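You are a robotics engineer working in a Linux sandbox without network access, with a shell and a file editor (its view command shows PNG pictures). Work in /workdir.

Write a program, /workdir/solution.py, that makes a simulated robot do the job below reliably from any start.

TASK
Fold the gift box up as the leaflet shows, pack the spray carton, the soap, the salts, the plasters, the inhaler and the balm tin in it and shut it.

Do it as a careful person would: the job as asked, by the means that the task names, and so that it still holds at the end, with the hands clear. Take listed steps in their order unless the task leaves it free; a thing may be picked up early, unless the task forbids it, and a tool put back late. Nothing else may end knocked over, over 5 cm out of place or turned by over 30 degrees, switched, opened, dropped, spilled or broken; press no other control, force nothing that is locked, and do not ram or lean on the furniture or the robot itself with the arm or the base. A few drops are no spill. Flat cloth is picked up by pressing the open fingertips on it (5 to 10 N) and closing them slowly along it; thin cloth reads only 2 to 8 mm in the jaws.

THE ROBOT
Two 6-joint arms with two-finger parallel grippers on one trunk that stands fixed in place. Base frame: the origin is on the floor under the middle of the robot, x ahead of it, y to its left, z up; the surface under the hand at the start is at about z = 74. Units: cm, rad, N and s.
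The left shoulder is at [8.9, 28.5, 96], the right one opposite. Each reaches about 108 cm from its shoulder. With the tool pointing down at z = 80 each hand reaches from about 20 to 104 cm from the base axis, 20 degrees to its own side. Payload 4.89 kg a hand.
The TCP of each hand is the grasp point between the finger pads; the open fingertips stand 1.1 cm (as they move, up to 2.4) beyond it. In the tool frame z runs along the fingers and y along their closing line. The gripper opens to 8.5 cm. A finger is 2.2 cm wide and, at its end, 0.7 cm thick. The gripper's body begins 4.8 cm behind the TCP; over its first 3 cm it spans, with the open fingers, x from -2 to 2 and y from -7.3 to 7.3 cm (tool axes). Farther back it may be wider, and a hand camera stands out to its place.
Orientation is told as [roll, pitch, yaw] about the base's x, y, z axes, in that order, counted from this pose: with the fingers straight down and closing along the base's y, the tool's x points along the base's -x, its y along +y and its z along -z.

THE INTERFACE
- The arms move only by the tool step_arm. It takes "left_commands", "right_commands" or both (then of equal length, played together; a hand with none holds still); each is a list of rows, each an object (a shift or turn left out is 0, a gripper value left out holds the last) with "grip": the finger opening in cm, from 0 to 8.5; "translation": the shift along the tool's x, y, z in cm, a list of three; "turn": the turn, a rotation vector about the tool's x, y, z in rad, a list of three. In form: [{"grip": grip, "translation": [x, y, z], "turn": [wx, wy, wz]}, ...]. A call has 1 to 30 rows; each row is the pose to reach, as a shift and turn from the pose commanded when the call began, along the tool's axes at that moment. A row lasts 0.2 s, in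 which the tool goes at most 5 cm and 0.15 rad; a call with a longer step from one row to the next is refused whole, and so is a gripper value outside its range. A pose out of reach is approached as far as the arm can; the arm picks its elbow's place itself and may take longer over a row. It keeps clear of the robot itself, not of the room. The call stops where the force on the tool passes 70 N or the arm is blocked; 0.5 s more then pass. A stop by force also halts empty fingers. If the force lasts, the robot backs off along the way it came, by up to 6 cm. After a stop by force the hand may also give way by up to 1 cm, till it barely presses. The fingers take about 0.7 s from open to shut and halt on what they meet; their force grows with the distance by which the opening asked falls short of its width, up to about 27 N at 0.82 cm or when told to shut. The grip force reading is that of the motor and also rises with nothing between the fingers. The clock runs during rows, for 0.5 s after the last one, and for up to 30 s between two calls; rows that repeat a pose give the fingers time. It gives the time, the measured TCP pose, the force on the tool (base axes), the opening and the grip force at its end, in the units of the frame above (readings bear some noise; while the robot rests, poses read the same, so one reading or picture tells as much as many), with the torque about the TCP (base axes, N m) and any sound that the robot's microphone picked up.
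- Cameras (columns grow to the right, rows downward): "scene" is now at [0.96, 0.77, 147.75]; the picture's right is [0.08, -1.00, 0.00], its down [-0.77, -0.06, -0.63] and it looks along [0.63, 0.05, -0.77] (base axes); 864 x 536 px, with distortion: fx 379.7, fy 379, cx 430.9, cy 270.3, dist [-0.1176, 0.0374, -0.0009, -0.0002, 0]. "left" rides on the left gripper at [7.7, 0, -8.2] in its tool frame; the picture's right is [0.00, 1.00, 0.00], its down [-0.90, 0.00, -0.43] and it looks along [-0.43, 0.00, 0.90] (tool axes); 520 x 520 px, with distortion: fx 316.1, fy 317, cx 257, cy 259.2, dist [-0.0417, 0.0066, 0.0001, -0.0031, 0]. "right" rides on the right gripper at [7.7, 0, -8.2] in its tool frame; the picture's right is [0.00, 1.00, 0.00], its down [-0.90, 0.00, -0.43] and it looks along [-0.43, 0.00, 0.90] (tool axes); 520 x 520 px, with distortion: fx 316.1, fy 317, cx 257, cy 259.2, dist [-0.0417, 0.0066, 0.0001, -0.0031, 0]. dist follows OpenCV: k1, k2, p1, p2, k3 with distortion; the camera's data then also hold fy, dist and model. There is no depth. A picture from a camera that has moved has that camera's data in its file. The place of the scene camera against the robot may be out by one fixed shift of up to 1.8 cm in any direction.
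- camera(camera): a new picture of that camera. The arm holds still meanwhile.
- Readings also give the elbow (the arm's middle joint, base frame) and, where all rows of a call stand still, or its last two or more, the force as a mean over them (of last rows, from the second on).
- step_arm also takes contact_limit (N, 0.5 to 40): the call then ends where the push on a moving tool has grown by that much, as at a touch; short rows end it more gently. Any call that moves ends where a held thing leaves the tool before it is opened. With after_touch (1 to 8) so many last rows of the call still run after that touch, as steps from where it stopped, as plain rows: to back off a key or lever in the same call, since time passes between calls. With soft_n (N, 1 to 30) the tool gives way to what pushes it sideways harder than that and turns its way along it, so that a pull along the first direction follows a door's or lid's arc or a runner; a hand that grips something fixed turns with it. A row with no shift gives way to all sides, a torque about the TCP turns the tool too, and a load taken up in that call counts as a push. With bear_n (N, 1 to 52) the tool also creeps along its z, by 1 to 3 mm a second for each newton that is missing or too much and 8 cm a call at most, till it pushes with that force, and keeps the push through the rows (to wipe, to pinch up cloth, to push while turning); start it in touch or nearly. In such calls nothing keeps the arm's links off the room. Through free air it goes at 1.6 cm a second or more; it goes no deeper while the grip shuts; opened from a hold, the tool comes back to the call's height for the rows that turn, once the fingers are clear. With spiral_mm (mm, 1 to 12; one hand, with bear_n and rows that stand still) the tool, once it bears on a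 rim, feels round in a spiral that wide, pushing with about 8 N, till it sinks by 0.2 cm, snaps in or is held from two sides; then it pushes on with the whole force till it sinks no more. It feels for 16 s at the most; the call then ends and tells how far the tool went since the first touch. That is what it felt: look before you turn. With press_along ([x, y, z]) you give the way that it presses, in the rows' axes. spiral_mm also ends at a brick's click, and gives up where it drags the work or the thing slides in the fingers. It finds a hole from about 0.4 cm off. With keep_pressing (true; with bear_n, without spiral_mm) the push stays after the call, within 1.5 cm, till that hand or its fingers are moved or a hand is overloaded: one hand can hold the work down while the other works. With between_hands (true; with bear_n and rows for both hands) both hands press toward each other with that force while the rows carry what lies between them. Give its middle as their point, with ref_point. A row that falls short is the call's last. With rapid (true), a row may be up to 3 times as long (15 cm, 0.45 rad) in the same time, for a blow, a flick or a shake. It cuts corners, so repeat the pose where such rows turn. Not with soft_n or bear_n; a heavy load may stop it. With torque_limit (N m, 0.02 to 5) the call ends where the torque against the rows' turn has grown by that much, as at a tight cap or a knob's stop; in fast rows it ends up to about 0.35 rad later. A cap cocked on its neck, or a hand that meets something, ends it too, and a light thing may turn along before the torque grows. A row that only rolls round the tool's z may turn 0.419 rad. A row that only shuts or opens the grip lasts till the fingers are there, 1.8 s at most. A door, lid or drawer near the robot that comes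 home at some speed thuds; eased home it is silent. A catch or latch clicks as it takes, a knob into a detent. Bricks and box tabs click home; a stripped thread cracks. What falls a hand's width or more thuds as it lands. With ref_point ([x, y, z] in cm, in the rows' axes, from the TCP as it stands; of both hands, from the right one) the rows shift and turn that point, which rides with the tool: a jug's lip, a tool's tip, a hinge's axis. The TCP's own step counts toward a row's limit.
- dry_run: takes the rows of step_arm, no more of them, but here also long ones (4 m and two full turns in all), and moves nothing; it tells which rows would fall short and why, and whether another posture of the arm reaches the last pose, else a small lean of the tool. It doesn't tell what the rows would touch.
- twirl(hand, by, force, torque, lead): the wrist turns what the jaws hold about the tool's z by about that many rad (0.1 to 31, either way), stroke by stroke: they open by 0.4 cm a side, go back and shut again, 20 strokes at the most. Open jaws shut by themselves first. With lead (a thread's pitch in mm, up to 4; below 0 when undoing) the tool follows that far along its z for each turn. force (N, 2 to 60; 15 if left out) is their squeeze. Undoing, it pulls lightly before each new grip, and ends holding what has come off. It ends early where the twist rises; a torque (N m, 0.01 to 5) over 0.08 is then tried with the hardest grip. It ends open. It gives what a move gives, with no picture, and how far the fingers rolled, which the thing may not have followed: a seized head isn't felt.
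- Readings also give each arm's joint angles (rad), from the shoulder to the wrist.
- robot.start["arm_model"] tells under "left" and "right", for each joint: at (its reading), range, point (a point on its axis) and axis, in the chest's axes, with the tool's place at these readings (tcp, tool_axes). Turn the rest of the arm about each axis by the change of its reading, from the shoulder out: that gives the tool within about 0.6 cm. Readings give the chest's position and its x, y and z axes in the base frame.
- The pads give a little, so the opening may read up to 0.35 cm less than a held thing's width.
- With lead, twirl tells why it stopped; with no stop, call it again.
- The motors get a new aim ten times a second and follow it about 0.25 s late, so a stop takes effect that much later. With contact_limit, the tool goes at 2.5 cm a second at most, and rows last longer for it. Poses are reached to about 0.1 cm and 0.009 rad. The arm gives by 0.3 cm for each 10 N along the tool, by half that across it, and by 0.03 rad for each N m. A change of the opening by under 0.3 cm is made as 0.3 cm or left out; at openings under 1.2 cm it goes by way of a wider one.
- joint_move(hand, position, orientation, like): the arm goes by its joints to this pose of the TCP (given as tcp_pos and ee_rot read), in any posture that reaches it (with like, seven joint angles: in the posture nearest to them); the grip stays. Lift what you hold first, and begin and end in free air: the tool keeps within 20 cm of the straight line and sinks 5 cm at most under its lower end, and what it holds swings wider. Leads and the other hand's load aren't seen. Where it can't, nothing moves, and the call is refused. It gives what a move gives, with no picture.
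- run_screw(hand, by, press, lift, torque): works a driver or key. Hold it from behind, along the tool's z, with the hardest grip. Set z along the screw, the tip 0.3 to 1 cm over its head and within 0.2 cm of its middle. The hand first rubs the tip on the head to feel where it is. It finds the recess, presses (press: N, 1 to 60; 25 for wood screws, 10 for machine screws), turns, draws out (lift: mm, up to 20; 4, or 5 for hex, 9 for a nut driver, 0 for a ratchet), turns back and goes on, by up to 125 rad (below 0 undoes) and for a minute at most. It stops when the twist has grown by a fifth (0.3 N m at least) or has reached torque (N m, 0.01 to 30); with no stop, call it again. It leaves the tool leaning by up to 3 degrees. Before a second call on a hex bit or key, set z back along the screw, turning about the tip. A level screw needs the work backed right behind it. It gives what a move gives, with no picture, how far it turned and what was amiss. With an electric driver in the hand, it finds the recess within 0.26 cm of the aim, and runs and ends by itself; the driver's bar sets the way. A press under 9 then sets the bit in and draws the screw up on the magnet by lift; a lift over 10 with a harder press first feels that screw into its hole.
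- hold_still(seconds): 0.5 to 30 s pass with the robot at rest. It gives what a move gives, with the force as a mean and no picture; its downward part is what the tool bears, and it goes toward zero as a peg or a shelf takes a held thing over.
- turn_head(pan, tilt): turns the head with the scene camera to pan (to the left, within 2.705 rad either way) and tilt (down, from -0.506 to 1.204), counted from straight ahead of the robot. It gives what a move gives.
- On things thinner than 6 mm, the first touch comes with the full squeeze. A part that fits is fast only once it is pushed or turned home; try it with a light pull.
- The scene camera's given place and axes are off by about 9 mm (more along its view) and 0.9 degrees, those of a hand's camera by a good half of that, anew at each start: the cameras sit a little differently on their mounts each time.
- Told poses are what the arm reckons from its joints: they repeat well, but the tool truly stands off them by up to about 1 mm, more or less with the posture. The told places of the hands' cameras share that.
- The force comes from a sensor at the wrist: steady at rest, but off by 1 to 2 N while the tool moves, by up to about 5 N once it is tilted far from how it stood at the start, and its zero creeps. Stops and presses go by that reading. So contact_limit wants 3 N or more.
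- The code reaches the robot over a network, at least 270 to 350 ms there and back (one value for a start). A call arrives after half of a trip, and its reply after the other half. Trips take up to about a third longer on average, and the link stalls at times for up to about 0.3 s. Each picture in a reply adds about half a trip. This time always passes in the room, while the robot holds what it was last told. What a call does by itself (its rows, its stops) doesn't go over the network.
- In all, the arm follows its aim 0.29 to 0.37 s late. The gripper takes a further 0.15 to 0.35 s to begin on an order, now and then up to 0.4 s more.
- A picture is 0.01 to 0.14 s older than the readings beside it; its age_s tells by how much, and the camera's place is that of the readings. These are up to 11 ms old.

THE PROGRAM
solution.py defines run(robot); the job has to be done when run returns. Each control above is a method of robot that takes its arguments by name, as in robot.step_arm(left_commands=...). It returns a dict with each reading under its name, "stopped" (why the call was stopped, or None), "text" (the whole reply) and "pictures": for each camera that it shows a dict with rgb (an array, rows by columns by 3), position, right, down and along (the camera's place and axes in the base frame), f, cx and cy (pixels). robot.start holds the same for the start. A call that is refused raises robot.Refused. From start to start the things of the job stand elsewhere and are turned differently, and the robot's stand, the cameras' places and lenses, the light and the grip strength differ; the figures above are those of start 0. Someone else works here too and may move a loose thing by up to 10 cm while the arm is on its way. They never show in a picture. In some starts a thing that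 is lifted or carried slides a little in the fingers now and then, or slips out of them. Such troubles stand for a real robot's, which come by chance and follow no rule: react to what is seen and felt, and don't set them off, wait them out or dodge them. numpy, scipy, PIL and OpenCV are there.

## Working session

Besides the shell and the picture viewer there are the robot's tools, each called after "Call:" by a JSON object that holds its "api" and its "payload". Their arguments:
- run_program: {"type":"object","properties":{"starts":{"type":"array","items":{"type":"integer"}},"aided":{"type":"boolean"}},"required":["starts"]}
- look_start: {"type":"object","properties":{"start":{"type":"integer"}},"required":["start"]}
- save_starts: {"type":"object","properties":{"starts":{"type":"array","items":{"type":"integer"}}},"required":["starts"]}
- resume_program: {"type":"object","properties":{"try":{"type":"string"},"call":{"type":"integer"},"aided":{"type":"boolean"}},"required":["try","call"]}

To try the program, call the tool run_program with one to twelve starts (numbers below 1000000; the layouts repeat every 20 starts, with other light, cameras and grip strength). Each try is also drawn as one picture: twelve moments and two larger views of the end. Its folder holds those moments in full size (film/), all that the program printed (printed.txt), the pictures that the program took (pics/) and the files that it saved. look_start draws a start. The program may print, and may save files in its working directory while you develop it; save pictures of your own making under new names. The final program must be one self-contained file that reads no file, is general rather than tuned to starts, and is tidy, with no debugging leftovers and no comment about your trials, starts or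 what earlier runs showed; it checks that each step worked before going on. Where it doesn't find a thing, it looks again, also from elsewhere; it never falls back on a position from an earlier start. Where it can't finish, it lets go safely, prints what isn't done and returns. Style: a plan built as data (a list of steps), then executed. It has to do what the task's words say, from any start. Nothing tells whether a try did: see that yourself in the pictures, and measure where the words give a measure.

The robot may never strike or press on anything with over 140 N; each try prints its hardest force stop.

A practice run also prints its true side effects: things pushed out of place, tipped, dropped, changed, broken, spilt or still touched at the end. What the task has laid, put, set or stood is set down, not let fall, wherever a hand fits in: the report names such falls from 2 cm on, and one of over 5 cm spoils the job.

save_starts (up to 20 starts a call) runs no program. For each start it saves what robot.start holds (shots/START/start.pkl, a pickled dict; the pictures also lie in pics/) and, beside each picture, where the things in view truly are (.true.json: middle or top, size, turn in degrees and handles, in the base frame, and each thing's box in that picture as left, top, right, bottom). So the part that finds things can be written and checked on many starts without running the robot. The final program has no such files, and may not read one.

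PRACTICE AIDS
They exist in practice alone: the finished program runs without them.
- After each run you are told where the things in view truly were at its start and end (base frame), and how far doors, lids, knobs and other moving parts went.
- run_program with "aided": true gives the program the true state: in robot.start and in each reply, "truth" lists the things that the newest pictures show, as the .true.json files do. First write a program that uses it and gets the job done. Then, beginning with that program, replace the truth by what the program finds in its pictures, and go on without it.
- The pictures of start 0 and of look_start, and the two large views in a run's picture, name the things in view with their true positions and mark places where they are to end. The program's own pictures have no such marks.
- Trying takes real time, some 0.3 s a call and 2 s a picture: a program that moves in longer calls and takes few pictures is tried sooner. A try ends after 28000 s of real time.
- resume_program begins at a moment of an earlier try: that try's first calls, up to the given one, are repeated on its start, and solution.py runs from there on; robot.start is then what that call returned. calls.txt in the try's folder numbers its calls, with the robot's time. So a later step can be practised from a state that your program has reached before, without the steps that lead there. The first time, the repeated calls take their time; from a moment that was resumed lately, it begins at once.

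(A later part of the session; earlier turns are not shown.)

```bash
cd /workdir/dev; cat src/a_head.py src/b_view.py
```

```text
"""Fold the gift box up from its flat blank, pack the six things in it and shut it.

Box frame: u runs along the long creases, away from the robot; v runs from the front wall
toward the lid; z is the height over the table. Lengths are in cm, angles in degrees.
"""
import math
from dataclasses import dataclass, replace

import cv2
import numpy as np
from scipy.spatial.transform import Rotation

UP = np.array([0.0, 0.0, 1.0])
HANDS = ('left', 'right')
NOMINAL_TABLE = 74.0


class Trouble(Exception):
    """A step did not work."""


class Slipped(Trouble):
    """The carried thing has left the fingers."""


def vec(*values):
    return np.array(values, float)


def unit(v):
    return np.asarray(v, float) / np.linalg.norm(v)


def sin(degrees):
    return math.sin(math.radians(degrees))


def cos(degrees):
    return math.cos(math.radians(degrees))


def turn(axis, degrees):
    """Rotation matrix about a unit axis."""
    return cv2.Rodrigues(np.asarray(axis, float) * math.radians(degrees))[0]


def wrap(degrees, period=360.0):
    return (degrees + period / 2) % period - period / 2


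def frame(z, x):
    """Tool axes with the fingers along z and the camera on the side of x."""
    z = unit(z)
    x = unit(x - z * np.dot(x, z))
    return np.column_stack([x, np.cross(z, x), z])


def upright(yaw):
    """Tool axes with the fingers straight down; at yaw 0 the camera is toward the robot."""
    return frame(-UP, vec(-cos(yaw), -sin(yaw), 0))


def tip_reach(opening):
    """How far the fingertips stand beyond the TCP."""
    return float(np.interp(opening, [0, 2, 4, 6, 8.5], [2.4, 2.35, 2.15, 1.8, 1.1]))


def robust_fit(residuals, start, prior, sigma, rounds=4):
    """Gauss-Newton with Cauchy weights and a Gaussian prior; gives the values and their spread."""
    x = np.array(start, float)
    for _ in range(rounds):
        r = residuals(x)
        jacobian = np.column_stack([(residuals(x + step) - r) * 1e3 for step in np.diag(sigma) * 1e-3])
        weighted = jacobian.T / (1 + r * r)
        spread = np.linalg.inv(weighted @ jacobian + np.eye(len(x)))
        x -= sigma * (spread @ (weighted @ r + (x - prior) / sigma))
    return x, sigma * np.sqrt(np.diag(spread))


# ---------------------------------------------------------------- pictures

class Camera:
    """What is learnt about one camera: how it really sits, and how it shows the table's wood."""

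    def __init__(self, shift, tilt):
        self.mount = np.zeros(6)
        self.slack = vec(shift, shift, shift, tilt, tilt, tilt)
        self.wood = vec(0.2, -0.34, 5.0)


class View:
    """One picture, with its colours told as differences from the table's wood."""

    def __init__(self, picture, camera):
        self.camera = camera
        self.told_place = np.asarray(picture['position'], float)
        self.told_axes = np.column_stack([picture[key] for key in ('right', 'down', 'along')])
        self.focal = vec(picture['f'], picture.get('fy', picture['f']))
        self.centre = vec(picture['cx'], picture['cy'])
        self.dist = np.asarray(picture.get('dist', np.zeros(5)), float)
        logs = np.log(cv2.GaussianBlur(picture['rgb'].astype(np.float32), (0, 0), 0.7) + 6)
        tint = np.dstack([logs[..., 0] - logs[..., 1], logs[..., 2] - logs[..., 1], logs.mean(2)])
        woody = (abs(tint - camera.wood) < (0.14, 0.17, 0.8)).all(2)
        if woody.mean() > 0.06:
            camera.wood = np.median(tint[woody], 0).astype(float)
        self.red, self.blue, self.light = np.moveaxis(tint - camera.wood, 2, 0).astype(np.float32)
        self.wood = (abs(self.red) < 0.17) & (abs(self.blue) < 0.2) & (self.light > -1.1)
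        self.card = (self.red < -0.3) & (abs(self.blue) < 0.27)

    def pose(self, mount=None):
        mount = self.camera.mount if mount is None else mount
        return (self.told_place + self.told_axes @ mount[:3],
                self.told_axes @ cv2.Rodrigues(np.radians(mount[3:]))[0])

    def project(self, points, mount=None):
        """Pixels of points in the base frame; far outside the picture for those out of sight."""
        place, axes = self.pose(mount)
        local = (points - place) @ axes
        x, y = np.moveaxis(local[..., :2] / np.maximum(local[..., 2:], 1e-3), -1, 0)
        k1, k2, p1, p2, k3 = self.dist
        r = x * x + y * y
        bend = 1 + r * (k1 + r * (k2 + r * k3))
        pixels = np.stack([x * bend + 2 * p1 * x * y + p2 * (r + 2 * x * x),
                           y * bend + p1 * (r + 2 * y * y) + 2 * p2 * x * y], -1) * self.focal + self.centre
        return np.where((r < 2.5)[..., None], pixels, -1000.0)

    def rays(self, pixels):
        matrix = np.array([[self.focal[0], 0, self.centre[0]], [0, self.focal[1], self.centre[1]], [0, 0, 1]])
        flat = cv2.undistortPoints(np.asarray(pixels, float).reshape(-1, 1, 2), matrix, self.dist)[:, 0]
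        return np.column_stack([flat, np.ones(len(flat))]) @ self.pose()[1].T

    def on_level(self, points, z):
        """Where the lines of sight through the points meet a level plane."""
        place = self.pose()[0]
        sight = points - place
        return place + sight * (z - place[2]) / np.minimum(sight[..., 2:], -1e-3)

    def shows(self, pixels, margin=4):
        return ((pixels > margin) & (pixels < np.array(self.red.shape[::-1]) - 1 - margin)).all(-1)

    @staticmethod
    def sample(image, pixels):
        pixels = pixels.astype(np.float32)
        return cv2.remap(image.astype(np.float32), pixels[..., 0], pixels[..., 1], cv2.INTER_LINEAR)


class Grid:
    """Square cells over the table."""

    def __init__(self, low, high, cell, z):
        self.low, self.cell = np.asarray(low, float), cell
        x, y = np.meshgrid(*[np.arange(a, b, cell) for a, b in zip(low, high)], indexing='ij')
        self.points = np.dstack([x, y, np.full_like(x, z)])
        self.shape = x.shape

    def paint(self, polygons):
        mask = np.zeros(self.shape, np.uint8)
        for polygon in polygons:
            cells = (polygon[:, :2] - self.low) / self.cell
            cv2.fillPoly(mask, [np.round(cells[:, ::-1] * 16).astype(np.int32)], 1, shift=4)
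        return mask > 0

    def distance_to(self, mask):
        return cv2.distanceTransform((~mask).astype(np.uint8), cv2.DIST_L2, 5) * self.cell


# ---------------------------------------------------------------- the box

CARD = 0.3


class Panel:
    """One face of the blank. Its outline starts and ends at the crease that joins it to its parent."""

    def __init__(self, parent, outward, outline, creases=()):
        self.parent = parent
        self.outline = np.array(outline, float)
        self.outward = vec(*outward, 0)
        self.hinge = vec(*self.outline[[0, -1]].mean(0), 0)
        self.axis = np.cross(self.outward, UP)
        ends = np.roll(self.outline, -1, 0)
        handed = np.sign(np.sum(self.outline[:, 0] * ends[:, 1] - self.outline[:, 1] * ends[:, 0]))
        edge = []
        for index, (a, b) in enumerate(zip(self.outline, ends)):
            length = np.linalg.norm(b - a)
            along = (b - a) / length
            cut = index not in creases and index < len(ends) - 1
            for s in np.linspace(0.35, length - 0.35, int(length / 0.6)):
                edge.append([*(a + along * s), 0, *along, 0, handed * along[1], -handed * along[0], 0, cut])
        edge = np.array(edge)
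        self.edge, self.along, self.normal, self.cut = edge[:, :3], edge[:, 3:6], edge[:, 6:9], edge[:, 9] > 0
        self.grid = Grid(self.outline.min(0) - 0.2, self.outline.max(0) + 0.2, 0.05, 0)
        self.mask = self.grid.paint([self.outline])

    def contains(self, points):
        cells = np.clip(np.round((points[:, :2] - self.grid.low) / self.grid.cell), 0, np.array(self.mask.shape) - 1)
        return self.mask[tuple(cells.astype(int).T)]


def mirrored(half):
    return half + [(-u, v) for u, v in reversed(half)]


def cut_blank():
    """The blank's panels, parents first."""
    panels = {
        'base': Panel(None, (0, 1), mirrored([(9.65, -7.15), (9.65, 7.15)]), (0, 1, 2)),
        'front wall': Panel('base', (0, -1), mirrored([(9.85, -7.15), (9.85, -11.98)]), (1,)),
        'wall top': Panel('front wall', (0, -1), mirrored([(9.5, -11.98), (9.5, -12.65)]), (1,)),
        'inner wall': Panel('wall top', (0, -1), mirrored(
            [(9.45, -12.65), (9.05, -17.1), (6.9, -17.1), (6.8, -17.4), (3.7, -17.4), (3.6, -17.1)])),
        'back wall': Panel('base', (0, 1), mirrored([(9.65, 7.15), (9.65, 11.95)]), (1,)),
        'lid': Panel('back wall', (0, 1), mirrored([(9.2, 11.95), (9.2, 25.25)]), (0, 1, 2)),
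        'flap': Panel('lid', (0, 1), mirrored([(8.7, 25.25), (7.57, 29.2)])),
    }
    for name, s in (('far', 1), ('near', -1)):
        side = name + ' side'
        panels[side] = Panel('base', (s, 0), [(s * 9.65, -6.84), (s * 14.44, -6.84), (s * 14.44, 6.84), (s * 9.65, 6.84)],
                             (0, 2))
        for end, t, length in (('front', -1, 12.72), ('back', 1, 12.33)):
            outline = [(9.95, 6.84), (9.95, length), (13.2, length), (14.24, length - 2), (14.24, 6.84)]
            panels[f'{name} {end} ear'] = Panel(side, (0, t), [(s * u, t * v) for u, v in outline])
        outline = [(9.2, 12.55), (10.2, 12.9), (11.3, 13.9), (12.3, 15.3), (13.12, 17.0), (13.12, 23.1), (9.2, 24.6)]
        panels[name + ' wing'] = Panel('lid', (s, 0), [(s * u, v) for u, v in outline])
    return panels


PANELS = cut_blank()


@dataclass
class Box:
    """Where the box is, and how far each of its creases is folded."""
    x: float
    y: float
    yaw: float
    lid_side: int
    table: float
    angles: dict

    def folded(self, angles):
        return replace(self, angles={**self.angles, **angles})

    def axes(self):
        return turn(UP, self.yaw) * (1, self.lid_side, 1)

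    def point(self, local):
        return np.asarray(local, float) @ self.axes().T + (self.x, self.y, self.table)

    def way(self, *local):
        return self.axes() @ local

    def local(self, point):
        return (point - vec(self.x, self.y, self.table)) @ self.axes()

    def tool(self, tip, z=(0, 0, -1), x=(-1, 0, 0), opening=0.0):
        """The TCP pose that puts the point between the fingertips at tip."""
        axes = frame(self.way(*z), self.way(*x))
        return self.point(tip) - axes[:, 2] * tip_reach(opening), axes

    def placements(self):
        """For each panel, the axes and origin that take its flat coordinates to the base frame."""
        placed = {'base': (self.axes(), self.point((0, 0, CARD / 2)))}
        for name, panel in PANELS.items():
            if panel.parent:
                axes, origin = placed[panel.parent]
                folded = axes @ turn(panel.axis, self.angles.get(name, 0))
                placed[name] = folded, origin + (axes - folded) @ panel.hinge
        return placed

    def faces(self):
        return [PANELS[name].outline @ axes[:, :2].T + origin for name, (axes, origin) in self.placements().items()]

    def rim(self):
        """Points along the edges of all panels."""
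        return np.vstack([PANELS[name].edge @ axes.T + origin for name, (axes, origin) in self.placements().items()])


def card_depth(placed, eye, targets):
    """At what share of the way to each target the line of sight first meets the card."""
    nearest = np.full(len(targets), np.inf)
    for name, (axes, origin) in placed.items():
        start, sight = (eye - origin) @ axes, (targets - eye) @ axes
        share = (math.copysign(CARD / 2, start[2]) - start[2]) / np.where(sight[:, 2] == 0, 1e-9, sight[:, 2])
        hit = (share > 0) & PANELS[name].contains(start + sight * share[:, None])
        nearest = np.where(hit, np.minimum(nearest, share), nearest)
    return nearest


class Edges:
    """The box's edges that a view should show, matched with the card's borders in it within reach (cm)."""

    def __init__(self, box, view, reach, names=PANELS):
        self.view = view
        placed, eye = box.placements(), view.pose()[0]
        parts = []
        for index, (name, panel) in enumerate(PANELS.items()):
            if name in names:
                axes, origin = placed[name]
                face = UP * math.copysign(CARD / 2, (eye - origin) @ axes[:, 2])
                count = len(panel.edge)
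                parts.append((np.full(count, index), panel.edge + face, (panel.edge + face) @ axes.T + origin,
                              panel.along @ axes.T, panel.normal @ axes.T, np.tile(-2 * axes @ face, (count, 1)),
                              panel.cut))
        owner, flat, points, along, normal, through, cut = map(np.concatenate, zip(*parts))
        scale = view.focal[0] / np.linalg.norm(points - eye, axis=1)
        pixels = view.project(points)
        tangent = view.project(points + 0.05 * along) - pixels
        across = tangent[:, ::-1] * (1, -1) / (np.linalg.norm(tangent, axis=1, keepdims=True) + 1e-9)
        cut_shown = cut & (np.sum((eye - points) * normal, 1) > 0)
        outward = view.project(points + 0.1 * normal + cut_shown[:, None] * through) - pixels
        across *= np.sign(np.sum(across * outward, 1))[:, None]
        cut_width = cut_shown * np.sum(across * (view.project(points + through) - pixels), 1)
        shown = view.shows(pixels) & (np.linalg.norm(tangent, axis=1) > 0.015 * scale)
        shown &= card_depth(placed, eye, points) > 0.99
        open_behind = np.isinf(card_depth(placed, eye, eye + view.rays(pixels + 3 * across)))
        shown &= open_behind | (cut_width > 2.2)
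        offset, found, missing = self.search(pixels, across, reach * scale)
        keep = shown & found
        self.owner, self.flat, self.across = owner[keep], flat[keep], across[keep]
        self.target = (pixels + across * offset[:, None])[keep]
        self.noise = np.hypot(0.6, 0.06 * scale[keep])
        self.found, self.missing = int(keep.sum()), int((shown & missing).sum())

    def search(self, pixels, across, reach):
        """Along each edge's normal, the nearest place where green gives way to bare card or wood."""
        half = int(min(reach.max(), 40) + 4)
        steps = np.arange(-half, half + 1.0)
        spots = pixels[:, None] + across[:, None] * steps[:, None]
        red, blue = self.view.sample(self.view.red, spots), self.view.sample(self.view.blue, spots)
        green, bare = red < -0.31, (red > -0.22) & (blue < 0.22)

        def at(image, shift):
            return image[:, 3 + shift:image.shape[1] - 3 + shift]

        border = at(green, 0) & ~at(green, 1) & at(green & (blue < 0.3), -2) & (at(bare, 1) | at(bare, 2) | at(bare, 3))
        offsets = steps[3:-3] + (-0.31 - at(red, 0)) / np.maximum(at(red, 1) - at(red, 0), 1e-3)
        offsets = np.where(border & self.view.shows(spots[:, 3:-3]), offsets, 1e3)
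        offset = offsets[np.arange(len(offsets)), abs(offsets).argmin(1)]
        found = abs(offset) < np.maximum(reach, 1.2)
        unhidden = ((green & (blue < 0.3)) | bare)[:, half - 3:half + 4].all(1)
        return offset, found, ~found & unhidden

    def support(self):
        return self.found / (self.found + self.missing + 1)

    def errors(self, placed, mount):
        axes, origins = (np.array(part)[self.owner] for part in zip(*placed.values()))
        points = np.einsum('nij,nj->ni', axes, self.flat) + origins
        return np.sum((self.view.project(points, mount) - self.target) * self.across, 1) / self.noise


def fit_box(box, matches, slack, prior=None, cameras=()):
    """Fit the box's place, the angles named in slack and the given cameras' mounts to matched edges."""
    def pack(b):
        return [b.x, b.y, b.yaw] + [b.angles.get(name, 0) for name in slack]

    def unpack(values):
        moved = replace(box, x=values[0], y=values[1], yaw=values[2]).folded(dict(zip(slack, values[3:])))
        return moved, dict(zip(cameras, values[3 + len(slack):].reshape(-1, 6)))

    def residuals(values):
        moved, mounts = unpack(values)
        placed = moved.placements()
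        return np.concatenate([edges.errors(placed, mounts.get(edges.view.camera)) for edges in matches])

    start = np.concatenate([pack(box)] + [camera.mount for camera in cameras])
    centre = np.concatenate([pack(prior or box), np.zeros(6 * len(cameras))])
    sigma = np.concatenate([[1.0, 1.0, 3.0], list(slack.values())] + [camera.slack for camera in cameras])
    values, spread = robust_fit(residuals, start, centre, sigma, 8 if cameras else 4)
    moved, mounts = unpack(values)
    for camera, mount in mounts.items():
        camera.mount = mount
    return moved, spread[:3]


def track_box(box, view, slack, reaches=(1.0, 0.5, 0.25)):
    """Follow the box from where it last was; gives it with its matched edges and its place's spread."""
    prior = box
    for reach in reaches:
        box, spread = fit_box(box, [Edges(box, view, reach)], slack, prior)
    return box, Edges(box, view, 0.2), spread


def search_box(guesses, view, span):
    """The guess, shifted by up to span, that covers the most green and the least wood."""
    first = guesses[0]
    middle, cell, size = vec(first.x, first.y), 0.4, 36
    wide, narrow = (Grid(middle - r, middle + r, cell, first.table) for r in (size + span, size))
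    evidence = view.sample(view.card * 1.0 - view.wood, view.project(wide.points))
    best = []
    for guess in guesses:
        shadow = narrow.paint([view.on_level(face, guess.table) for face in guess.faces()])
        scores = cv2.matchTemplate(evidence, shadow.astype(np.float32), cv2.TM_CCORR)
        shift = np.array(np.unravel_index(scores.argmax(), scores.shape)) * cell - span
        best.append((scores.max(), replace(guess, x=guess.x + shift[0], y=guess.y + shift[1])))
    return max(best, key=lambda pair: pair[0])[1]


def scan_crease(box, view, name, angles):
    """The angle of one crease that the view bears out best, and how many edge points agree with it."""
    moving = {name}
    for child, panel in PANELS.items():
        if panel.parent in moving:
            moving.add(child)
    matches = [Edges(box.folded({name: angle}), view, 0.2, moving) for angle in angles]
    scores = [edges.found - 0.5 * edges.missing for edges in matches]
    return float(angles[int(np.argmax(scores))]), max(scores)
```

```bash
cd /workdir/dev; cat src/c_things.py; cat t_items.py; cat t_find.py
```

```text
# ---------------------------------------------------------------- the things to pack

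@dataclass(frozen=True)
class Kind:
    size: tuple
    colour: object
    is_round: bool = False


def is_white(v):
    return (abs(v.red + 0.19) < 0.13) & (v.blue > 0.19) & (v.blue < 0.45) & (v.light > -0.45)


KINDS = {
    'spray carton': Kind((8.2, 3.3, 3.3), lambda v: (v.red < -0.3) & (v.blue > 0.45) & (v.blue > 0.62 - v.light)),
    'soap': Kind((5.5, 3.6, 2.0), is_white),
    'salts': Kind((4.5, 3.2, 2.2), lambda v: (v.red > -0.06) & (v.red < 0.45) & (v.blue > 0.28 + 0.2 * v.red.clip(0))),
    'plasters': Kind((6.0, 3.4, 1.7), lambda v: (v.red < 0.13) & (v.red > -0.3) & (v.blue < -0.42)),
    'inhaler': Kind((7.2, 2.2, 2.2), lambda v: (v.red > 0.17) & (v.blue < -0.22)),
    'balm tin': Kind((3.7, 3.7, 1.8), lambda v: (v.red > 0.4) & (v.blue > -0.1) & (v.blue < 0.36), True),
}


@dataclass
class Thing:
    """A thing as it rests: yaw is the way of its length, size its length, width and height."""
    name: str
    x: float
    y: float
    yaw: float
    floor: float
    size: tuple
    score: float = 0.0

    def middle(self):
        return vec(self.x, self.y, self.floor + self.size[2] / 2)

    def corners(self):
        return solid(self.name, self.size) @ turn(UP, self.yaw).T + self.middle()

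    def top(self):
        """Points that cover its top face."""
        a, b = np.meshgrid(*[np.linspace(-s / 2, s / 2, int(s / 0.4) + 2) for s in self.size[:2]])
        points = np.column_stack([a.ravel(), b.ravel(), np.full(a.size, self.size[2] / 2)])
        if KINDS[self.name].is_round:
            points = points[np.hypot(points[:, 0], points[:, 1]) < self.size[0] / 2 + 0.1]
        return points @ turn(UP, self.yaw).T + self.middle()


def solid(name, size):
    """Corner points of a thing about its middle."""
    if KINDS[name].is_round:
        ring = [(cos(a), sin(a)) for a in range(0, 360, 15)]
        if size[0] == size[1]:
            return np.array([(a, b, c) for a, b in ring for c in (-1, 1)]) * size / 2
        return np.array([(a, c, b) for a, b in ring for c in (-1, 1)]) * size / 2
    return np.array([(a, b, c) for a in (-1, 1) for b in (-1, 1) for c in (-1, 1)]) * size / 2


def resting_sizes(name):
    """The sizes that a thing shows on each face it can rest on, the usual one first."""
    a, b, c = KINDS[name].size
    return list(dict.fromkeys([(a, b, c), (a, c, b)] + ([] if KINDS[name].is_round else [(b, c, a)])))


def blobs(view, name, scale, near=None):
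    """Outlines of the patches that have a thing's colour and about its area, at scale pixels a cm."""
    colour = KINDS[name].colour(view)
    kernel = cv2.getStructuringElement(cv2.MORPH_ELLIPSE, (int(scale * 0.25) * 2 + 1,) * 2)
    a, b, c = KINDS[name].size
    for mask in (colour, colour | is_white(view) & (view.light > 0.1)):
        closed = cv2.morphologyEx(mask.astype(np.uint8), cv2.MORPH_CLOSE, kernel)
        closed = cv2.morphologyEx(closed, cv2.MORPH_OPEN, np.ones((3, 3), np.uint8))
        for contour in cv2.findContours(closed, cv2.RETR_LIST, cv2.CHAIN_APPROX_NONE)[0]:
            hull = cv2.convexHull(contour)
            area = cv2.contourArea(hull)
            if not 0.2 * b * c < area / scale ** 2 < 4 * a * b or area < 25:
                continue
            if near is not None and np.linalg.norm(hull[:, 0].mean(0) - near[0]) > near[1] * scale:
                continue
            left, top, width, height = cv2.boundingRect(hull)
            if colour[top:top + height, left:left + width].sum() < 0.15 * area:
                continue
            ring = np.vstack([hull[:, 0], hull[:1, 0]]).astype(float)
            run = np.concatenate([[0], np.cumsum(np.linalg.norm(np.diff(ring, axis=0), axis=1))])
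            stops = np.linspace(0, run[-1], 60, endpoint=False)
            yield np.column_stack([np.interp(stops, run, ring[:, 0]), np.interp(stops, run, ring[:, 1])])


def outside_by(outline, corners):
    """How far each outline point lies outside the hull of the corners, in pixels."""
    hull = corners[cv2.convexHull(corners.astype(np.float32), returnPoints=False)[:, 0]]
    sides = np.roll(hull, -1, 0) - hull
    normals = sides[:, ::-1] * (1, -1) / (np.linalg.norm(sides, axis=1, keepdims=True) + 1e-9)
    return np.max(outline @ normals.T - np.sum(hull * normals, 1), 1)


def fit_outline(view, outline, corners_at, start, sigma):
    """Fit a solid's pose to an outline; gives the pose and the share of the outline and area that agree."""
    scale = view.focal[0] / np.linalg.norm(corners_at(start).mean(0) - view.pose()[0])
    noise = math.hypot(0.7, 0.06 * scale)
    values = start
    for slack in (3 * noise, noise):
        def residuals(x):
            return (outside_by(outline, view.project(corners_at(x))) + 0.4) / slack
        values, _ = robust_fit(residuals, values, start, sigma, 5)
    agree = np.mean(1 / (1 + (residuals(values) / 1.8) ** 4))
    areas = [cv2.contourArea(cv2.convexHull(p.astype(np.float32))) for p in (outline, view.project(corners_at(values)))]
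    return values, agree * min(1.0, 1.2 * min(areas) / max(areas))


def spot_thing(view, name, floor, near=None, sizes=None):
    """The best match of a thing in a view, within near = (point, radius) if that is given; or None."""
    eye, axes = view.pose()
    aim = near[0] if near else view.on_level(eye + axes[:, 2], floor)
    scale = view.focal[0] / np.linalg.norm(aim - eye)
    best = None
    for outline in blobs(view, name, scale, near and (view.project(aim), near[1])):
        middle = outline.mean(0)
        beside = outline + (outline - middle) / np.linalg.norm(outline - middle, axis=1, keepdims=True) * 0.7 * scale
        on_table = view.sample(view.wood | view.card, beside[None]).mean()
        if on_table < 0.4 or not view.shows(outline, 2).all():
            continue
        for size in sizes or [KINDS[name].size]:
            plan = view.on_level(eye + view.rays(outline), floor + 0.7 * size[2])[:, :2]
            (x, y), (a, b), yaw = cv2.minAreaRect(plan.astype(np.float32))
            if not 0.5 * size[0] < max(a, b) < 3 * size[0]:
                continue
            yaw += 0 if a > b else 90
            for first in (yaw, yaw + 90) if max(a, b) < 1.5 * min(a, b) else (yaw,):
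                pose, score = fit_outline(view, outline, lambda p: Thing(name, *p, floor, size).corners(),
                                          vec(x, y, first), vec(1, 1, 20))
                score *= min(1.0, 0.4 + 0.75 * on_table) * (1.0 if size == KINDS[name].size else 0.92)
                if best is None or score > best.score:
                    best = Thing(name, *pose, floor, size, score)
    return best


import sys,pickle,json,time
exec(''.join(open('src/'+f).read() for f in ('a_head.py','b_view.py','c_things.py')))
from plan import things
tp=json.load(open('truepose.json'))
res={k:[] for k in KINDS}; t0=time.time()
for n in range(20):
    s=pickle.load(open(f'../shots/{n}/start.pkl','rb')); T=things(n)
    for cam in ('scene','left','right'):
        v=View(s['pictures'][cam],Camera(1.5,1.2))
        if cam=='scene':
            b=search_box([Box(60,0,y,sd,74,{}) for y in range(-48,49,4) for sd in (1,-1)],v,28)
            b2,e,sp=track_box(b,v,{},(2,1.2,0.8)); e=Edges(b2,v,0.8)
            bt=replace(b2,x=tp[n][0],y=tp[n][1],yaw=wrap(tp[n][2],180)); pl=bt.placements()
            v.camera.mount,_=robust_fit(lambda m:e.errors(pl,m),np.zeros(6),np.zeros(6),v.camera.slack,12)
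        for k in KINDS:
            th=spot_thing(v,k,74); t=T[k]
            p=v.project(np.array(t['centre'])); vis=v.shows(p,25) and (cam=='scene' or p[1]<280)
            if th is None:
                if vis: print(n,cam,k,'missed')
                continue
            err=np.hypot(th.x-t['centre'][0],th.y-t['centre'][1]); ey=wrap(th.yaw-t['yaw'],180)*(k!='balm tin')
            if err>2.5:
                if th.score>0.5 or vis: print(n,cam,k,'WRONG %.2f'%th.score,'at %.0f %.0f'%(th.x,th.y),'visible' if vis else '')
            else:
                res[k].append((cam=='scene',th.score,err,abs(ey)))
                if th.score<0.7 or abs(ey)>10: print(n,cam,k,'weak %.2f err %.1f %.0f'%(th.score,err,ey))
np.set_printoptions(precision=2,suppress=True)
for k,r in res.items():
    r=np.array(r)
    for sc in (1,0): q=r[r[:,0]==sc][:,1:]; print(k,sc,len(q),np.median(q,0),q[:,0].min().round(2),q[:,1:].max(0))
print(time.time()-t0)
import sys,pickle,json,time
exec(open('src/a_head.py').read()+open('src/b_view.py').read())
tp=json.load(open('truepose.json'))
for n in range(20):
    s=pickle.load(open(f'../shots/{n}/start.pkl','rb')); t=time.time()
    v=View(s['pictures']['scene'],Camera(1.5,1.2))
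    b=search_box([Box(60,0,y,sd,74,{}) for y in range(-48,49,4) for sd in (1,-1)],v,28); t1=time.time()
    b2,e,sp=track_box(b,v,{},(2,1.2,0.8))
    b2,sp=fit_box(b2,[Edges(b2,v,0.8)],{},cameras=[v.camera]); e=Edges(b2,v,0.2)
    print(n,'%.1f %.1f %.0f %d | %.1f %.1f %.1f'%(b.x,b.y,b.yaw,b.lid_side,b2.x,b2.y,b2.yaw),tp[n],e.found,e.missing,'%.1fs %.1fs'%(t1-t,time.time()-t1))
```

```bash
cd /workdir/dev; cat base.py exp.py fold.py t1.py; cat mk lg ls_
```

```text
import math, json
import numpy as np
import cv2
from scipy.spatial.transform import Rotation as Rot

R0 = np.diag([-1.0, 1.0, -1.0])
def A(*v): return np.array(v, float)
def unit(v): v=np.asarray(v,float); return v/np.linalg.norm(v)
def rpy2R(rpy): return Rot.from_euler('xyz', rpy).as_matrix() @ R0
def R2rpy(R): return Rot.from_matrix(R @ R0.T).as_euler('xyz')
def rot(axis, deg): return Rot.from_rotvec(unit(axis)*math.radians(deg)).as_matrix()
def frame(z, x):
    z=unit(z); x=unit(np.asarray(x,float)-z*np.dot(x,z)); return np.column_stack([x,np.cross(z,x),z])

class Rig:
    def __init__(s, robot):
        s.r=robot; s.last=robot.start; s.cmd={}; s.carry=False
        for h in ('left','right'): s.sync(h)
    def pose(s,h): return np.array(s.last[h+'_tcp_pos'],float), rpy2R(s.last[h+'_ee_rot'])
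    def sync(s,h): s.cmd[h]=s.pose(h)
    def take(s,rep):
        s.last={**s.last, **rep}; return rep
    def path(s,h,way,step=4.0,turn=0.13):
        p,R=s.cmd[h]; out=[]
        for w in way:
            q,Q=w[0],w[1]; g=w[2] if len(w)>2 else None
            q=p if q is None else np.asarray(q,float); Q=R if Q is None else Q
            rv=Rot.from_matrix(R.T@Q).as_rotvec()
            n=max(1,math.ceil(max(np.linalg.norm(q-p)/step,np.linalg.norm(rv)/turn)))
            for i in range(1,n+1): out.append((p+(q-p)*i/n,R@Rot.from_rotvec(rv*i/n).as_matrix(),g))
            p,R=q,Q
        return out
    def rows(s,h,poses):
        p,R=s.cmd[h]; out=[]
        for q,Q,g in poses:
            r={'translation':[float(v) for v in R.T@(q-p)],'turn':[float(v) for v in Rot.from_matrix(R.T@Q).as_rotvec()]}
            if g is not None: r['grip']=float(g)
            out.append(r)
        return out
    def play(s,paths,**kw):
        n=max(len(v) for v in paths.values())
        paths={h:v+[v[-1]]*(n-len(v)) for h,v in paths.items()}
        i=0; tries=0
        while i<n:
            j=min(n,i+30)
            for h in paths:
                for k in range(i,j):
                    if Rot.from_matrix(s.cmd[h][1].T@paths[h][k][1]).magnitude()>2.8: j=min(j,k);break
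            rep=s.take(s.r.step_arm(**{h+'_commands':s.rows(h,v[i:j]) for h,v in paths.items()},**kw))
            if rep['stopped']:
                for h in paths: s.sync(h)
                print('stopped:',rep['stopped'][:70])
                if 'held thing' in rep['stopped'] and not s.carry:
                    i+=int(rep['stopped'].split('row ')[1].split()[0].strip(':'))-1; tries+=1
                    if tries<6:
                        paths={h:v[:i]+s.path(h,[v[i]])+v[i+1:] for h,v in paths.items()}; n=max(len(v) for v in paths.values()); continue
                return rep
            for h,v in paths.items(): s.cmd[h]=v[j-1][:2]
            i=j
        return rep
    def go(s,h,*way,step=4.0,turn=0.13,**kw):
        return s.play({h:s.path(h,way,step,turn)},**kw)
    def cam(s,c):
        return s.take(s.r.camera(camera=c))['pictures'][c]
    def grip(s,h,w):
        return s.take(s.r.step_arm(**{h+'_commands':[{'grip':w}]}))
Z=A(0,0,1)
class Box:
    def __init__(s,c,U,V): s.c=A(c[0],c[1],74.0); s.U=U; s.V=V; s.M=np.column_stack([U,V,Z])
    def p(s,u,v,z): return s.c+s.M@A(u,v,z)
    def d(s,u,v,z): return s.M@A(u,v,z)
    def inv(s,p): return s.M.T@(np.asarray(p)-s.c)
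def mkbox(x,y,deg,sgn):
    a=math.radians(deg); return Box((x,y),A(math.cos(a),math.sin(a),0),sgn*A(-math.sin(a),math.cos(a),0))
def tipoff(w): return float(np.interp(w,[0,2,4,6,8.5],[2.4,2.35,2.15,1.8,1.1]))
def tool(b,tip,z=(0,0,-1),x=(-1,0,0),w=0.0,off=(0,0),grip=False):
    R=frame(b.d(*z),b.d(*x)); p=b.p(*tip)-R@A(off[0],off[1],tipoff(w))
    return (p,R,w if grip else None)
def tipnow(g,h,b,w=0.0):
    p,R=g.pose(h); return np.round(b.inv(p+R[:,2]*tipoff(w)),2)
def force(g,h,b): return np.round(b.M.T@A(*g.last[h+'_force']),1)
def ang(g,*cams):
    out={}
    for c in cams or ('scene',):
        rep=g.take(g.r.camera(camera=c))
        for t in rep.get('truth',[]):
            if 'now' in t: out[t['name'][9:]]=t['now']
            if t['name']=='gift box': out['box']=(t['centre'],t['yaw'],t['tilt'])
    return out
def sd(a): return math.sin(math.radians(a))
def cd(a): return math.cos(math.radians(a))
def snd(rep): return [l for l in rep['text'].split('\n') if 'sound' in l or 'heard' in l]
np.set_printoptions(suppress=True,precision=2,linewidth=200)
_p=print
def print(*a):
    with open('log.txt','a') as f: _p(*a,file=f)
def angs(g,names,*cams):
    a=ang(g,*cams); return [a.get(n) for n in names]
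def hold(g,h,b,n):
    p,R=g.cmd[h]
    rep=g.take(g.r.step_arm(**{h+'_commands':[{}]*5},bear_n=n,keep_pressing=True,press_along=[float(v) for v in R.T@-Z]))
    g.sync(h); return rep
def rel(g,h,*ds,**kw):
    p=g.cmd[h][0]; return g.go(h,*[(p+d,None) for d in ds],**kw)
def settle(g,h):
    g.take(g.r.hold_still(seconds=0.5)); g.sync(h)
DOWN=(0,0,-1)
SH={'right side':'rs','left side':'ls','right front ear':'rfe','left front ear':'lfe','right back ear':'rbe','left back ear':'lbe','front wall':'fw','wall top':'wt','inner wall':'iw','back wall':'bw','lid':'lid','lid flap':'flap','left lid wing':'lw','right lid wing':'rw'}
class Job:
    def __init__(s,g,F,B): s.g=g; s.F=F; s.B=B; s.b=None; s.sgn=-1 if B=='right' else 1; s.reloc('scene')
    def truth(s,*cams):
        out={}
        for c in cams:
            rep=s.g.take(s.g.r.camera(camera=c))
            for t in rep.get('truth',[]): out[t['name']]=t
        return out
    def reloc(s,*cams,T=None):
        T=T or s.truth(*cams)
        if 'gift box' not in T: print('no box'); return
        c=T['gift box']['centre']; y=[]
        for n,t in T.items():
            if n[9:] in ('front wall','wall top','inner wall','back wall','lid','lid flap'): y.append(math.degrees(math.atan(t['axis'][1]/t['axis'][0])))
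            if n[9:] in ('left side','right side'): y.append(math.degrees(math.atan(-t['axis'][0]/t['axis'][1])))
        y=np.mean(y) if y else (T['gift box']['yaw']+90)%180-90
        s.b=mkbox(c[0],c[1],y,s.sgn); s.pose=(c,round(float(y),1),T['gift box']['tilt'])
    def st(s,h,tag,names=None,cams=None,re=True):
        g=s.g; snds=snd(g.last)
        T=s.truth(*(cams or (h,'scene')))
        if re: s.reloc(T=T)
        an={SH[n[9:]]:t['now'] for n,t in T.items() if 'now' in t and n[9:] in SH}
        print(tag,round(g.last['t']),tipnow(g,h,s.b,g.last[h+'_grip_width']),'w',g.last[h+'_grip_width'],force(g,h,s.b),' '.join('%s %.0f'%(n,a) for n,a in an.items() if (n in names if names else abs(a)>0.9)),s.pose,*snds)
    def wait(s,t): s.g.take(s.g.r.hold_still(seconds=t))
    def up(s,h,z):
        p=s.b.inv(s.g.cmd[h][0]); s.g.go(h,(s.b.p(p[0],p[1],max(p[2],z)),None))
    def park(s,h):
        sg=1 if h==s.B else -1
        s.up(h,16); settle(s.g,h)
        s.g.go(h,tool(s.b,(-3,5+sg*24,18)))
    def hold(s,h,u,v,n=42,tilt=30):
        g,b=s.g,s.b; sg=1 if h==s.B else -1
        zb=(0,-sg*sd(tilt),-cd(tilt))
        g.go(h,tool(b,(u,v,11),zb,grip=True),tool(b,(u,v,1.3),zb))
        hold(g,h,b,n)
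    def lift(s,h,hinge,out,L,x,push=14,top=42):
        g,b=s.g,s.b; H=A(*hinge,0); o=A(*out,0)
        T=lambda r,z,**k: tool(b,H+o*(r+1.1)+Z*z,x=x,**k)
        p=b.inv(g.cmd[h][0]); zs=max(p[2]-2.4,9)
        g.go(h,(b.p(p[0],p[1],zs+2.4),None),T(L+0.5,zs,grip=True),T(L+0.5,0.5))
        f0=force(g,h,b)
        l=L-push*0.045; a0=0; log=[]
        way=[*[T(L+0.5,-0.25)]*2,T(L,-0.25),*[T(l,-0.25)]*3]
        for a1 in (25/L,75/L,(75/L+top)/2,top):
            g.go(h,*way,*[T(l*cd(a)+0.15*sd(a),l*sd(a)-0.05) for a in np.linspace(a0,a1,4)[1:]]); way=[]
            f=force(g,h,b)-f0; fr=f@o*cd(a1)+f[2]*sd(a1); log.append((round(L-l,2),round(fr,1),round(f@o*sd(a1)-f[2]*cd(a1),1)))
            if fr<2: break
            l-=np.clip((push-fr)*0.04,-0.3,0.3); a0=a1
        print('  lifted',log)
        rel(g,h,b.d(*(o*1.5)),b.d(*(o*(L+0.6-l*cd(a1)))))
        return fr>2
    def fold(s,h,hinge,out,L,x,top,r,a0=15):
        g,b=s.g,s.b; H=A(*hinge,0); o=A(*out,0)
        T=lambda r,z: tool(b,H+o*(r+1.1)+Z*z,x=x)
        face=lambda a: T(r*cd(a)+0.15*sd(a),0.15+r*sd(a)-0.15*cd(a))
        g.go(h,T(L+0.6,0.25))
        way=[T(L*cd(a)+0.15*sd(a)-0.2,max(0.25,L*sd(a)-(L-r))) for a in range(a0,91,10)]
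        way+=[face(a) for a in np.linspace(95,top,6)] if top>95 else []
        g.go(h,*way,step=1.2)
        s.face=face
    def unface(s,h,top):
        s.g.go(h,*[s.face(a) for a in np.linspace(top,80,5)[1:]])
        s.up(h,11.5)
    def side(s,h,su,v=0,top=153):
        s.lift(h,(su*9.65,v),(su,0),4.8,(-1,0,0)); s.st(h,'lift')
        s.fold(h,(su*9.65,v),(su,0),4.8,(-1,0,0),top,3.6); s.wait(15)
        s.st(h,'side')
        s.unface(h,top); s.st(h,'rest')
    def ear(s,h,su,sv,top=151,z=1.6,r=3.9):
        g,b=s.g,s.b
        def P(a):
            d=A(-su*sd(a),sv*cd(a),0); n=A(-su*-cd(a),sv*sd(a),0)
            return tool(b,A(su*9.8,sv*6.84,z)+d*r+n*(0.15+1.1*abs(cd(a))+1.2*abs(sd(a))))
        p0=P(-35)
        g.go(h,(p0[0]+Z*7,p0[1]),p0)
        g.go(h,*[P(x) for x in np.linspace(-35,top,18)[1:]]); s.wait(12)
        s.st(h,'ear',re=False)
        g.go(h,P(top-15),P(top-30),P(top-45),P(85),P(75),(P(75)[0]+Z*7,None))
    def nudge(s,h,su,v=0):
        g,b=s.g,s.b
        g.go(h,tool(b,(su*13,v,8.5)),tool(b,(su*13,v,3.6)),tool(b,(su*10.7,v,3.6)),step=2)
        s.st(h,'nudge')
        g.go(h,tool(b,(su*12.5,v,3.6)),tool(b,(su*12.5,v,8.5)))
    def raise_front(s,h):
        x=(0,-1,0); g=s.g
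        s.lift(h,(0,-12.3),(0,-1),4.85,x,15,52); s.st(h,'lift')
        T=lambda y,z: tool(s.b,(0,-7.15+y-1.1,z),x=x)
        def P(a): R=np.interp(a,(7,25),(9.7,9.4)); return T(-R*cd(a),R*sd(a)-0.95)
        g.go(h,T(-10.6,0.2))
        for a0,a1 in ((7,30),(30,50),(50,75),(75,103)):
            g.go(h,*[P(a) for a in np.linspace(a0,a1,6)]); s.st(h,'up%d'%a1)
        s.wait(8)
        g.go(h,*[P(a) for a in (90,80,70,60,50)],T(-8,8),T(-9,12)); s.st(h,'rest')
    def roll(s,h):
        g=s.g
        def G(y,z,w,grip=False): return tool(s.b,(0,-7.15+y-w/2,z),w=w,grip=grip)
        C=np.array([(0,0),(0.7,0),(1.3,0.55)])
        def on(th,be,w=4.5):
            a=th+be; d=A(-cd(a),sd(a)); n=A(-sd(a),-cd(a))
            Q=A(0,0.15)+4.83*A(-cd(th),sd(th))+4.1*d+0.15*n-A(0.35,0)
            return G(*(Q-n*min((C-A(0.35,0))@n)),w)
        g.go(h,G(-9,12,4.5,True),G(-9,7,4.5))
        g.go(h,*[G(-10*cd(t)-0.15*sd(t)-1.3,10*sd(t)-1.2,4.5) for t in range(54,91,9)]); s.st(h,'A')
        for b0,b1 in ((0,30),(30,60),(60,100)):
            g.go(h,*[on(90,be) for be in np.linspace(b0,b1,5)[1:]]); s.st(h,'B%d'%b1)
        g.go(h,G(3.4,4.3,4.5)); g.grip(h,3.0); s.st(h,'C')
        g.go(h,G(2.8,4.3,3),G(2.8,1.7,3),step=0.4); s.st(h,'D')
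        g.go(h,G(2.3,1.7,3),step=0.2); g.grip(h,1.9); s.st(h,'E')
        g.go(h,G(1.3,1.7,1.9),step=0.2); s.st(h,'E2'); g.grip(h,0); s.st(h,'F')
        g.grip(h,3); s.st(h,'open'); g.go(h,G(1.85,10,3)); s.st(h,'out')
    def flap(s,h,hinge,out,L,x,push,top,wait=15):
        for k in range(3):
            ok=s.lift(h,hinge,out,L,x,push,45); s.st(h,'lift',['lw','rw','flap','lid'])
            if ok: break
        s.fold(h,hinge,out,L,x,top,L-1.0); s.wait(wait); s.st(h,'over',['lw','rw','flap','lid'])
        s.g.go(h,*[s.face(a) for a in np.linspace(top,min(88,top*0.5-5),6)[1:]]); s.up(h,11.5); s.st(h,'rest',['lw','rw','flap','lid'])
    def hold_rim(s,h,n=15,u=0):
        g,b=s.g,s.b; z=A(0,sd(30),-cd(30)); x=(0,-1,0)
        c=A(u,-7.3,5.13)-0.25*A(0,-cd(30),-sd(30))
        g.go(h,tool(b,c+Z*7,z,x,grip=True),tool(b,c+Z*0.8,z,x))
        hold(g,h,b,n)
    def pinch_lid(s,h,top=52):
        g=s.g
        def P(t,w,grip=False,back=0,tilt=None):
            tilt=tilt or max(13,t-6)
            hinge=A(0,7.15+18.1*cd(t),0.15+18.1*sd(t)); d=A(0,cd(90+tilt),sd(90+tilt))
            return tool(s.b,hinge+d*(1.3+back),-d,w=w,grip=grip)
        g.go(h,P(0,3,True,8),P(0,3)); g.grip(h,0); s.st(h,'pinch',['flap','lid','bw'])
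        g.go(h,*[P(t,0.3) for t in np.linspace(0,top,13)[1:]]); s.wait(5); s.st(h,'raised',['flap','lid','bw'])
        g.go(h,*[P(t,0.3,tilt=46) for t in np.linspace(top,20,6)[1:]]); g.grip(h,3)
        g.go(h,P(20,3,back=5,tilt=46)); s.st(h,'let go',['flap','lid','bw'])
    def lidpose(s,t1,t2,r,dz=0):
        z=A(0,-sd(30),-cd(30)); xx=A(0,cd(30),-sd(30)); a=t1+t2
        d=A(0,cd(a),sd(a)); n=A(0,sd(a),-cd(a))
        end=A(0,7.15+4.8*cd(t1),0.15+4.8*sd(t1))+0.15*n
        if a<60: q=end+13.3*d+(13.3-r)*z+A(0,-0.15,0)
        else: q=end+r*d
        if a<150: return tool(s.b,q+1.1*xx+Z*dz,z,xx)
        return tool(s.b,q+n*1.1*abs(xx@n)+1.1*xx*(1 if a<150 else 0)+Z*dz,z,xx)
    def push_up(s,h,a0=10):
        g=s.g; p=s.lidpose(a0,0,12)
        g.go(h,(p[0]+s.b.d(0,5,14),p[1],0),(p[0]+s.b.d(0,3,0),p[1]))
        g.go(h,*[s.lidpose(a,0,12) for a in np.linspace(a0,92,18)]); s.st(h,'back up')
    def shut(s,h):
        g=s.g; N=['flap','lid','bw','lw','rw','ls','rs','fw','wt']
        prev=0
        for t in (30,50,65,72,78,84,88,91,94):
            g.go(h,*[s.lidpose(90,x,np.interp(x,(0,60),(12,10))) for x in np.linspace(prev,t,max(2,int((t-prev)/5)+1))[1:]]); prev=t; s.st(h,'shut%d'%t,N)
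            if force(g,h,s.b)[2]>25: break
            if t==78: rel(g,s.F,s.b.d(0,-1.5,1.5),s.b.d(0,-5,5))
    def pinch2(s,h,top=88,fl=57):
        g=s.g
        def P(t,w,grip=False,back=0):
            tilt=min(t+fl-90,42)
            hinge=A(0,7.15+18.1*cd(t),0.15+18.1*sd(t)); d=A(0,cd(90+tilt),sd(90+tilt))
            return tool(s.b,hinge+d*(1.6+back),-d,w=w,grip=grip)
        g.go(h,P(0,2.5,True,8),P(0,2.5)); g.grip(h,0); s.st(h,'pinch',['flap','lid','bw'])
        g.go(h,*[P(t,0.3) for t in np.linspace(0,top,19)[1:]]); s.wait(5); s.st(h,'raised',['flap','lid','bw'])
        g.go(h,*[P(t,0.3) for t in np.linspace(top,45,9)[1:]]); g.grip(h,3)
        g.go(h,P(45,3,back=6)); s.st(h,'let go',['flap','lid','bw'])
    def corner(s,v,z,tilt=30):
        return tool(s.b,A(0,v,z)-1.1*A(0,cd(tilt),sd(tilt)),A(0,sd(tilt),-cd(tilt)),(0,-1,0))
    def shut2(s,h,first=True):
        g=s.g; F=s.F; N=['flap','lid','bw','lw','rw','fw','wt']; C=s.corner
        L=lambda t: s.lidpose(90,t,np.interp(t,(0,60),(12,10)))
        def st(h,tag):
            b=s.b; s.st(h,tag,N); s.b=b
        if first: g.go(h,*[L(x) for x in np.linspace(0,52,11)[1:]]); st(h,'52')
        g.go(F,C(-6.4,6.2),C(-8.2,6.0),C(-8.2,3.0),C(-7.3,3.0),step=1.5); st(F,'stop')
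        g.go(h,*[L(x) for x in (56,60,64,67)]); st(h,'67')
        g.go(F,C(-9.5,3.0),C(-10,7.8,5),C(-8.7,7.8,5)); st(F,'ready')
        def E(a): return C(-5.0+3.95*cd(a)-0.15,10.36+3.95*sd(a)-0.65,np.interp(a,(215,260),(5,12)))
        g.go(F,*[E(a) for a in np.linspace(210,235,5)]); st(F,'half')
        g.go(F,*[E(a) for a in np.linspace(240,260,5)]); st(F,'bent')
        ts=np.linspace(67,80,7)[1:]
        g.play({h:[L(t) for t in ts],F:[C(np.interp(t,(67,80),(-5.85,-6.1)),5.75,12) for t in ts]}); st(F,'in'); st(h,'in')
        if force(g,h,s.b)[2]>20: return
        g.go(F,C(-8,6.2,12),C(-9,6,30),C(-8.2,3.0),C(-7.4,3.0)); st(h,'alone')
        for t in (86,91,95):
            g.go(h,L(t)); st(h,'shut%d'%t)
            if force(g,h,s.b)[2]>20: return
def run(robot):
    g=Rig(robot); F,B='left','right'
    j=Job(g,F,B); j.st(F,'start')
    j.shut2(B,False)
    j.wait(2); j.up(B,16); j.st(B,'free'); rel(g,F,j.b.d(0,-3,0)); j.park(F); j.wait(20); j.st(B,'free')
#!/bin/bash
cd /workdir/dev; cat base.py exp.py fold.py t1.py > ../solution.py; python3 -m py_compile ../solution.py
#!/bin/bash
cd /workdir/runs; d=$(ls -d * | tail -${1:-1}); for x in $d; do echo "== $x"; cat $x/log.txt | sed "s/np.float64//g" | cut -c1-${2:-260}; tail -5 $x/printed.txt | cut -c1-200; done
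#!/usr/bin/env python3
import sys,glob; sys.path.insert(0,'/workdir/dev')
from vis import *
# ls_ cam idx,idx.. [cols] [scale] [run]
cam=sys.argv[1]; run=sorted(glob.glob('/workdir/runs/*'))[-1] if len(sys.argv)<6 else glob.glob('/workdir/runs/'+sys.argv[5]+'*')[0]
f=sorted(glob.glob(run+'/pics/*_'+cam+'.png')) if cam!='film' else sorted(glob.glob(run+'/film/*.png'))
if cam=='all': f=sorted(glob.glob(run+'/pics/*.png'))
idx=range(len(f))[slice(*[int(x) if x else None for x in sys.argv[2].split(':')])] if ':' in sys.argv[2] else [int(x) for x in sys.argv[2].split(',')]
ims=[]
for i in idx:
    im=np.array(Image.open(f[i]).convert('RGB'))
    if im.shape[0]==520 and im.shape[1]==520: im=np.ascontiguousarray(im[::-1,::-1][100:])
    elif cam=='all': im=np.ascontiguousarray(im[50:470,170:690])
    im=(255*(im/255.)**0.75).astype(np.uint8)
    cv2.putText(im,f[i].split('/')[-1][:-4],(5,15),0,0.5,(255,255,0),1); ims.append(im)
sheet(ims,int(sys.argv[3]) if len(sys.argv)>3 else 3,'/tmp/a.png',float(sys.argv[4]) if len(sys.argv)>4 else 1); print(len(f))
```

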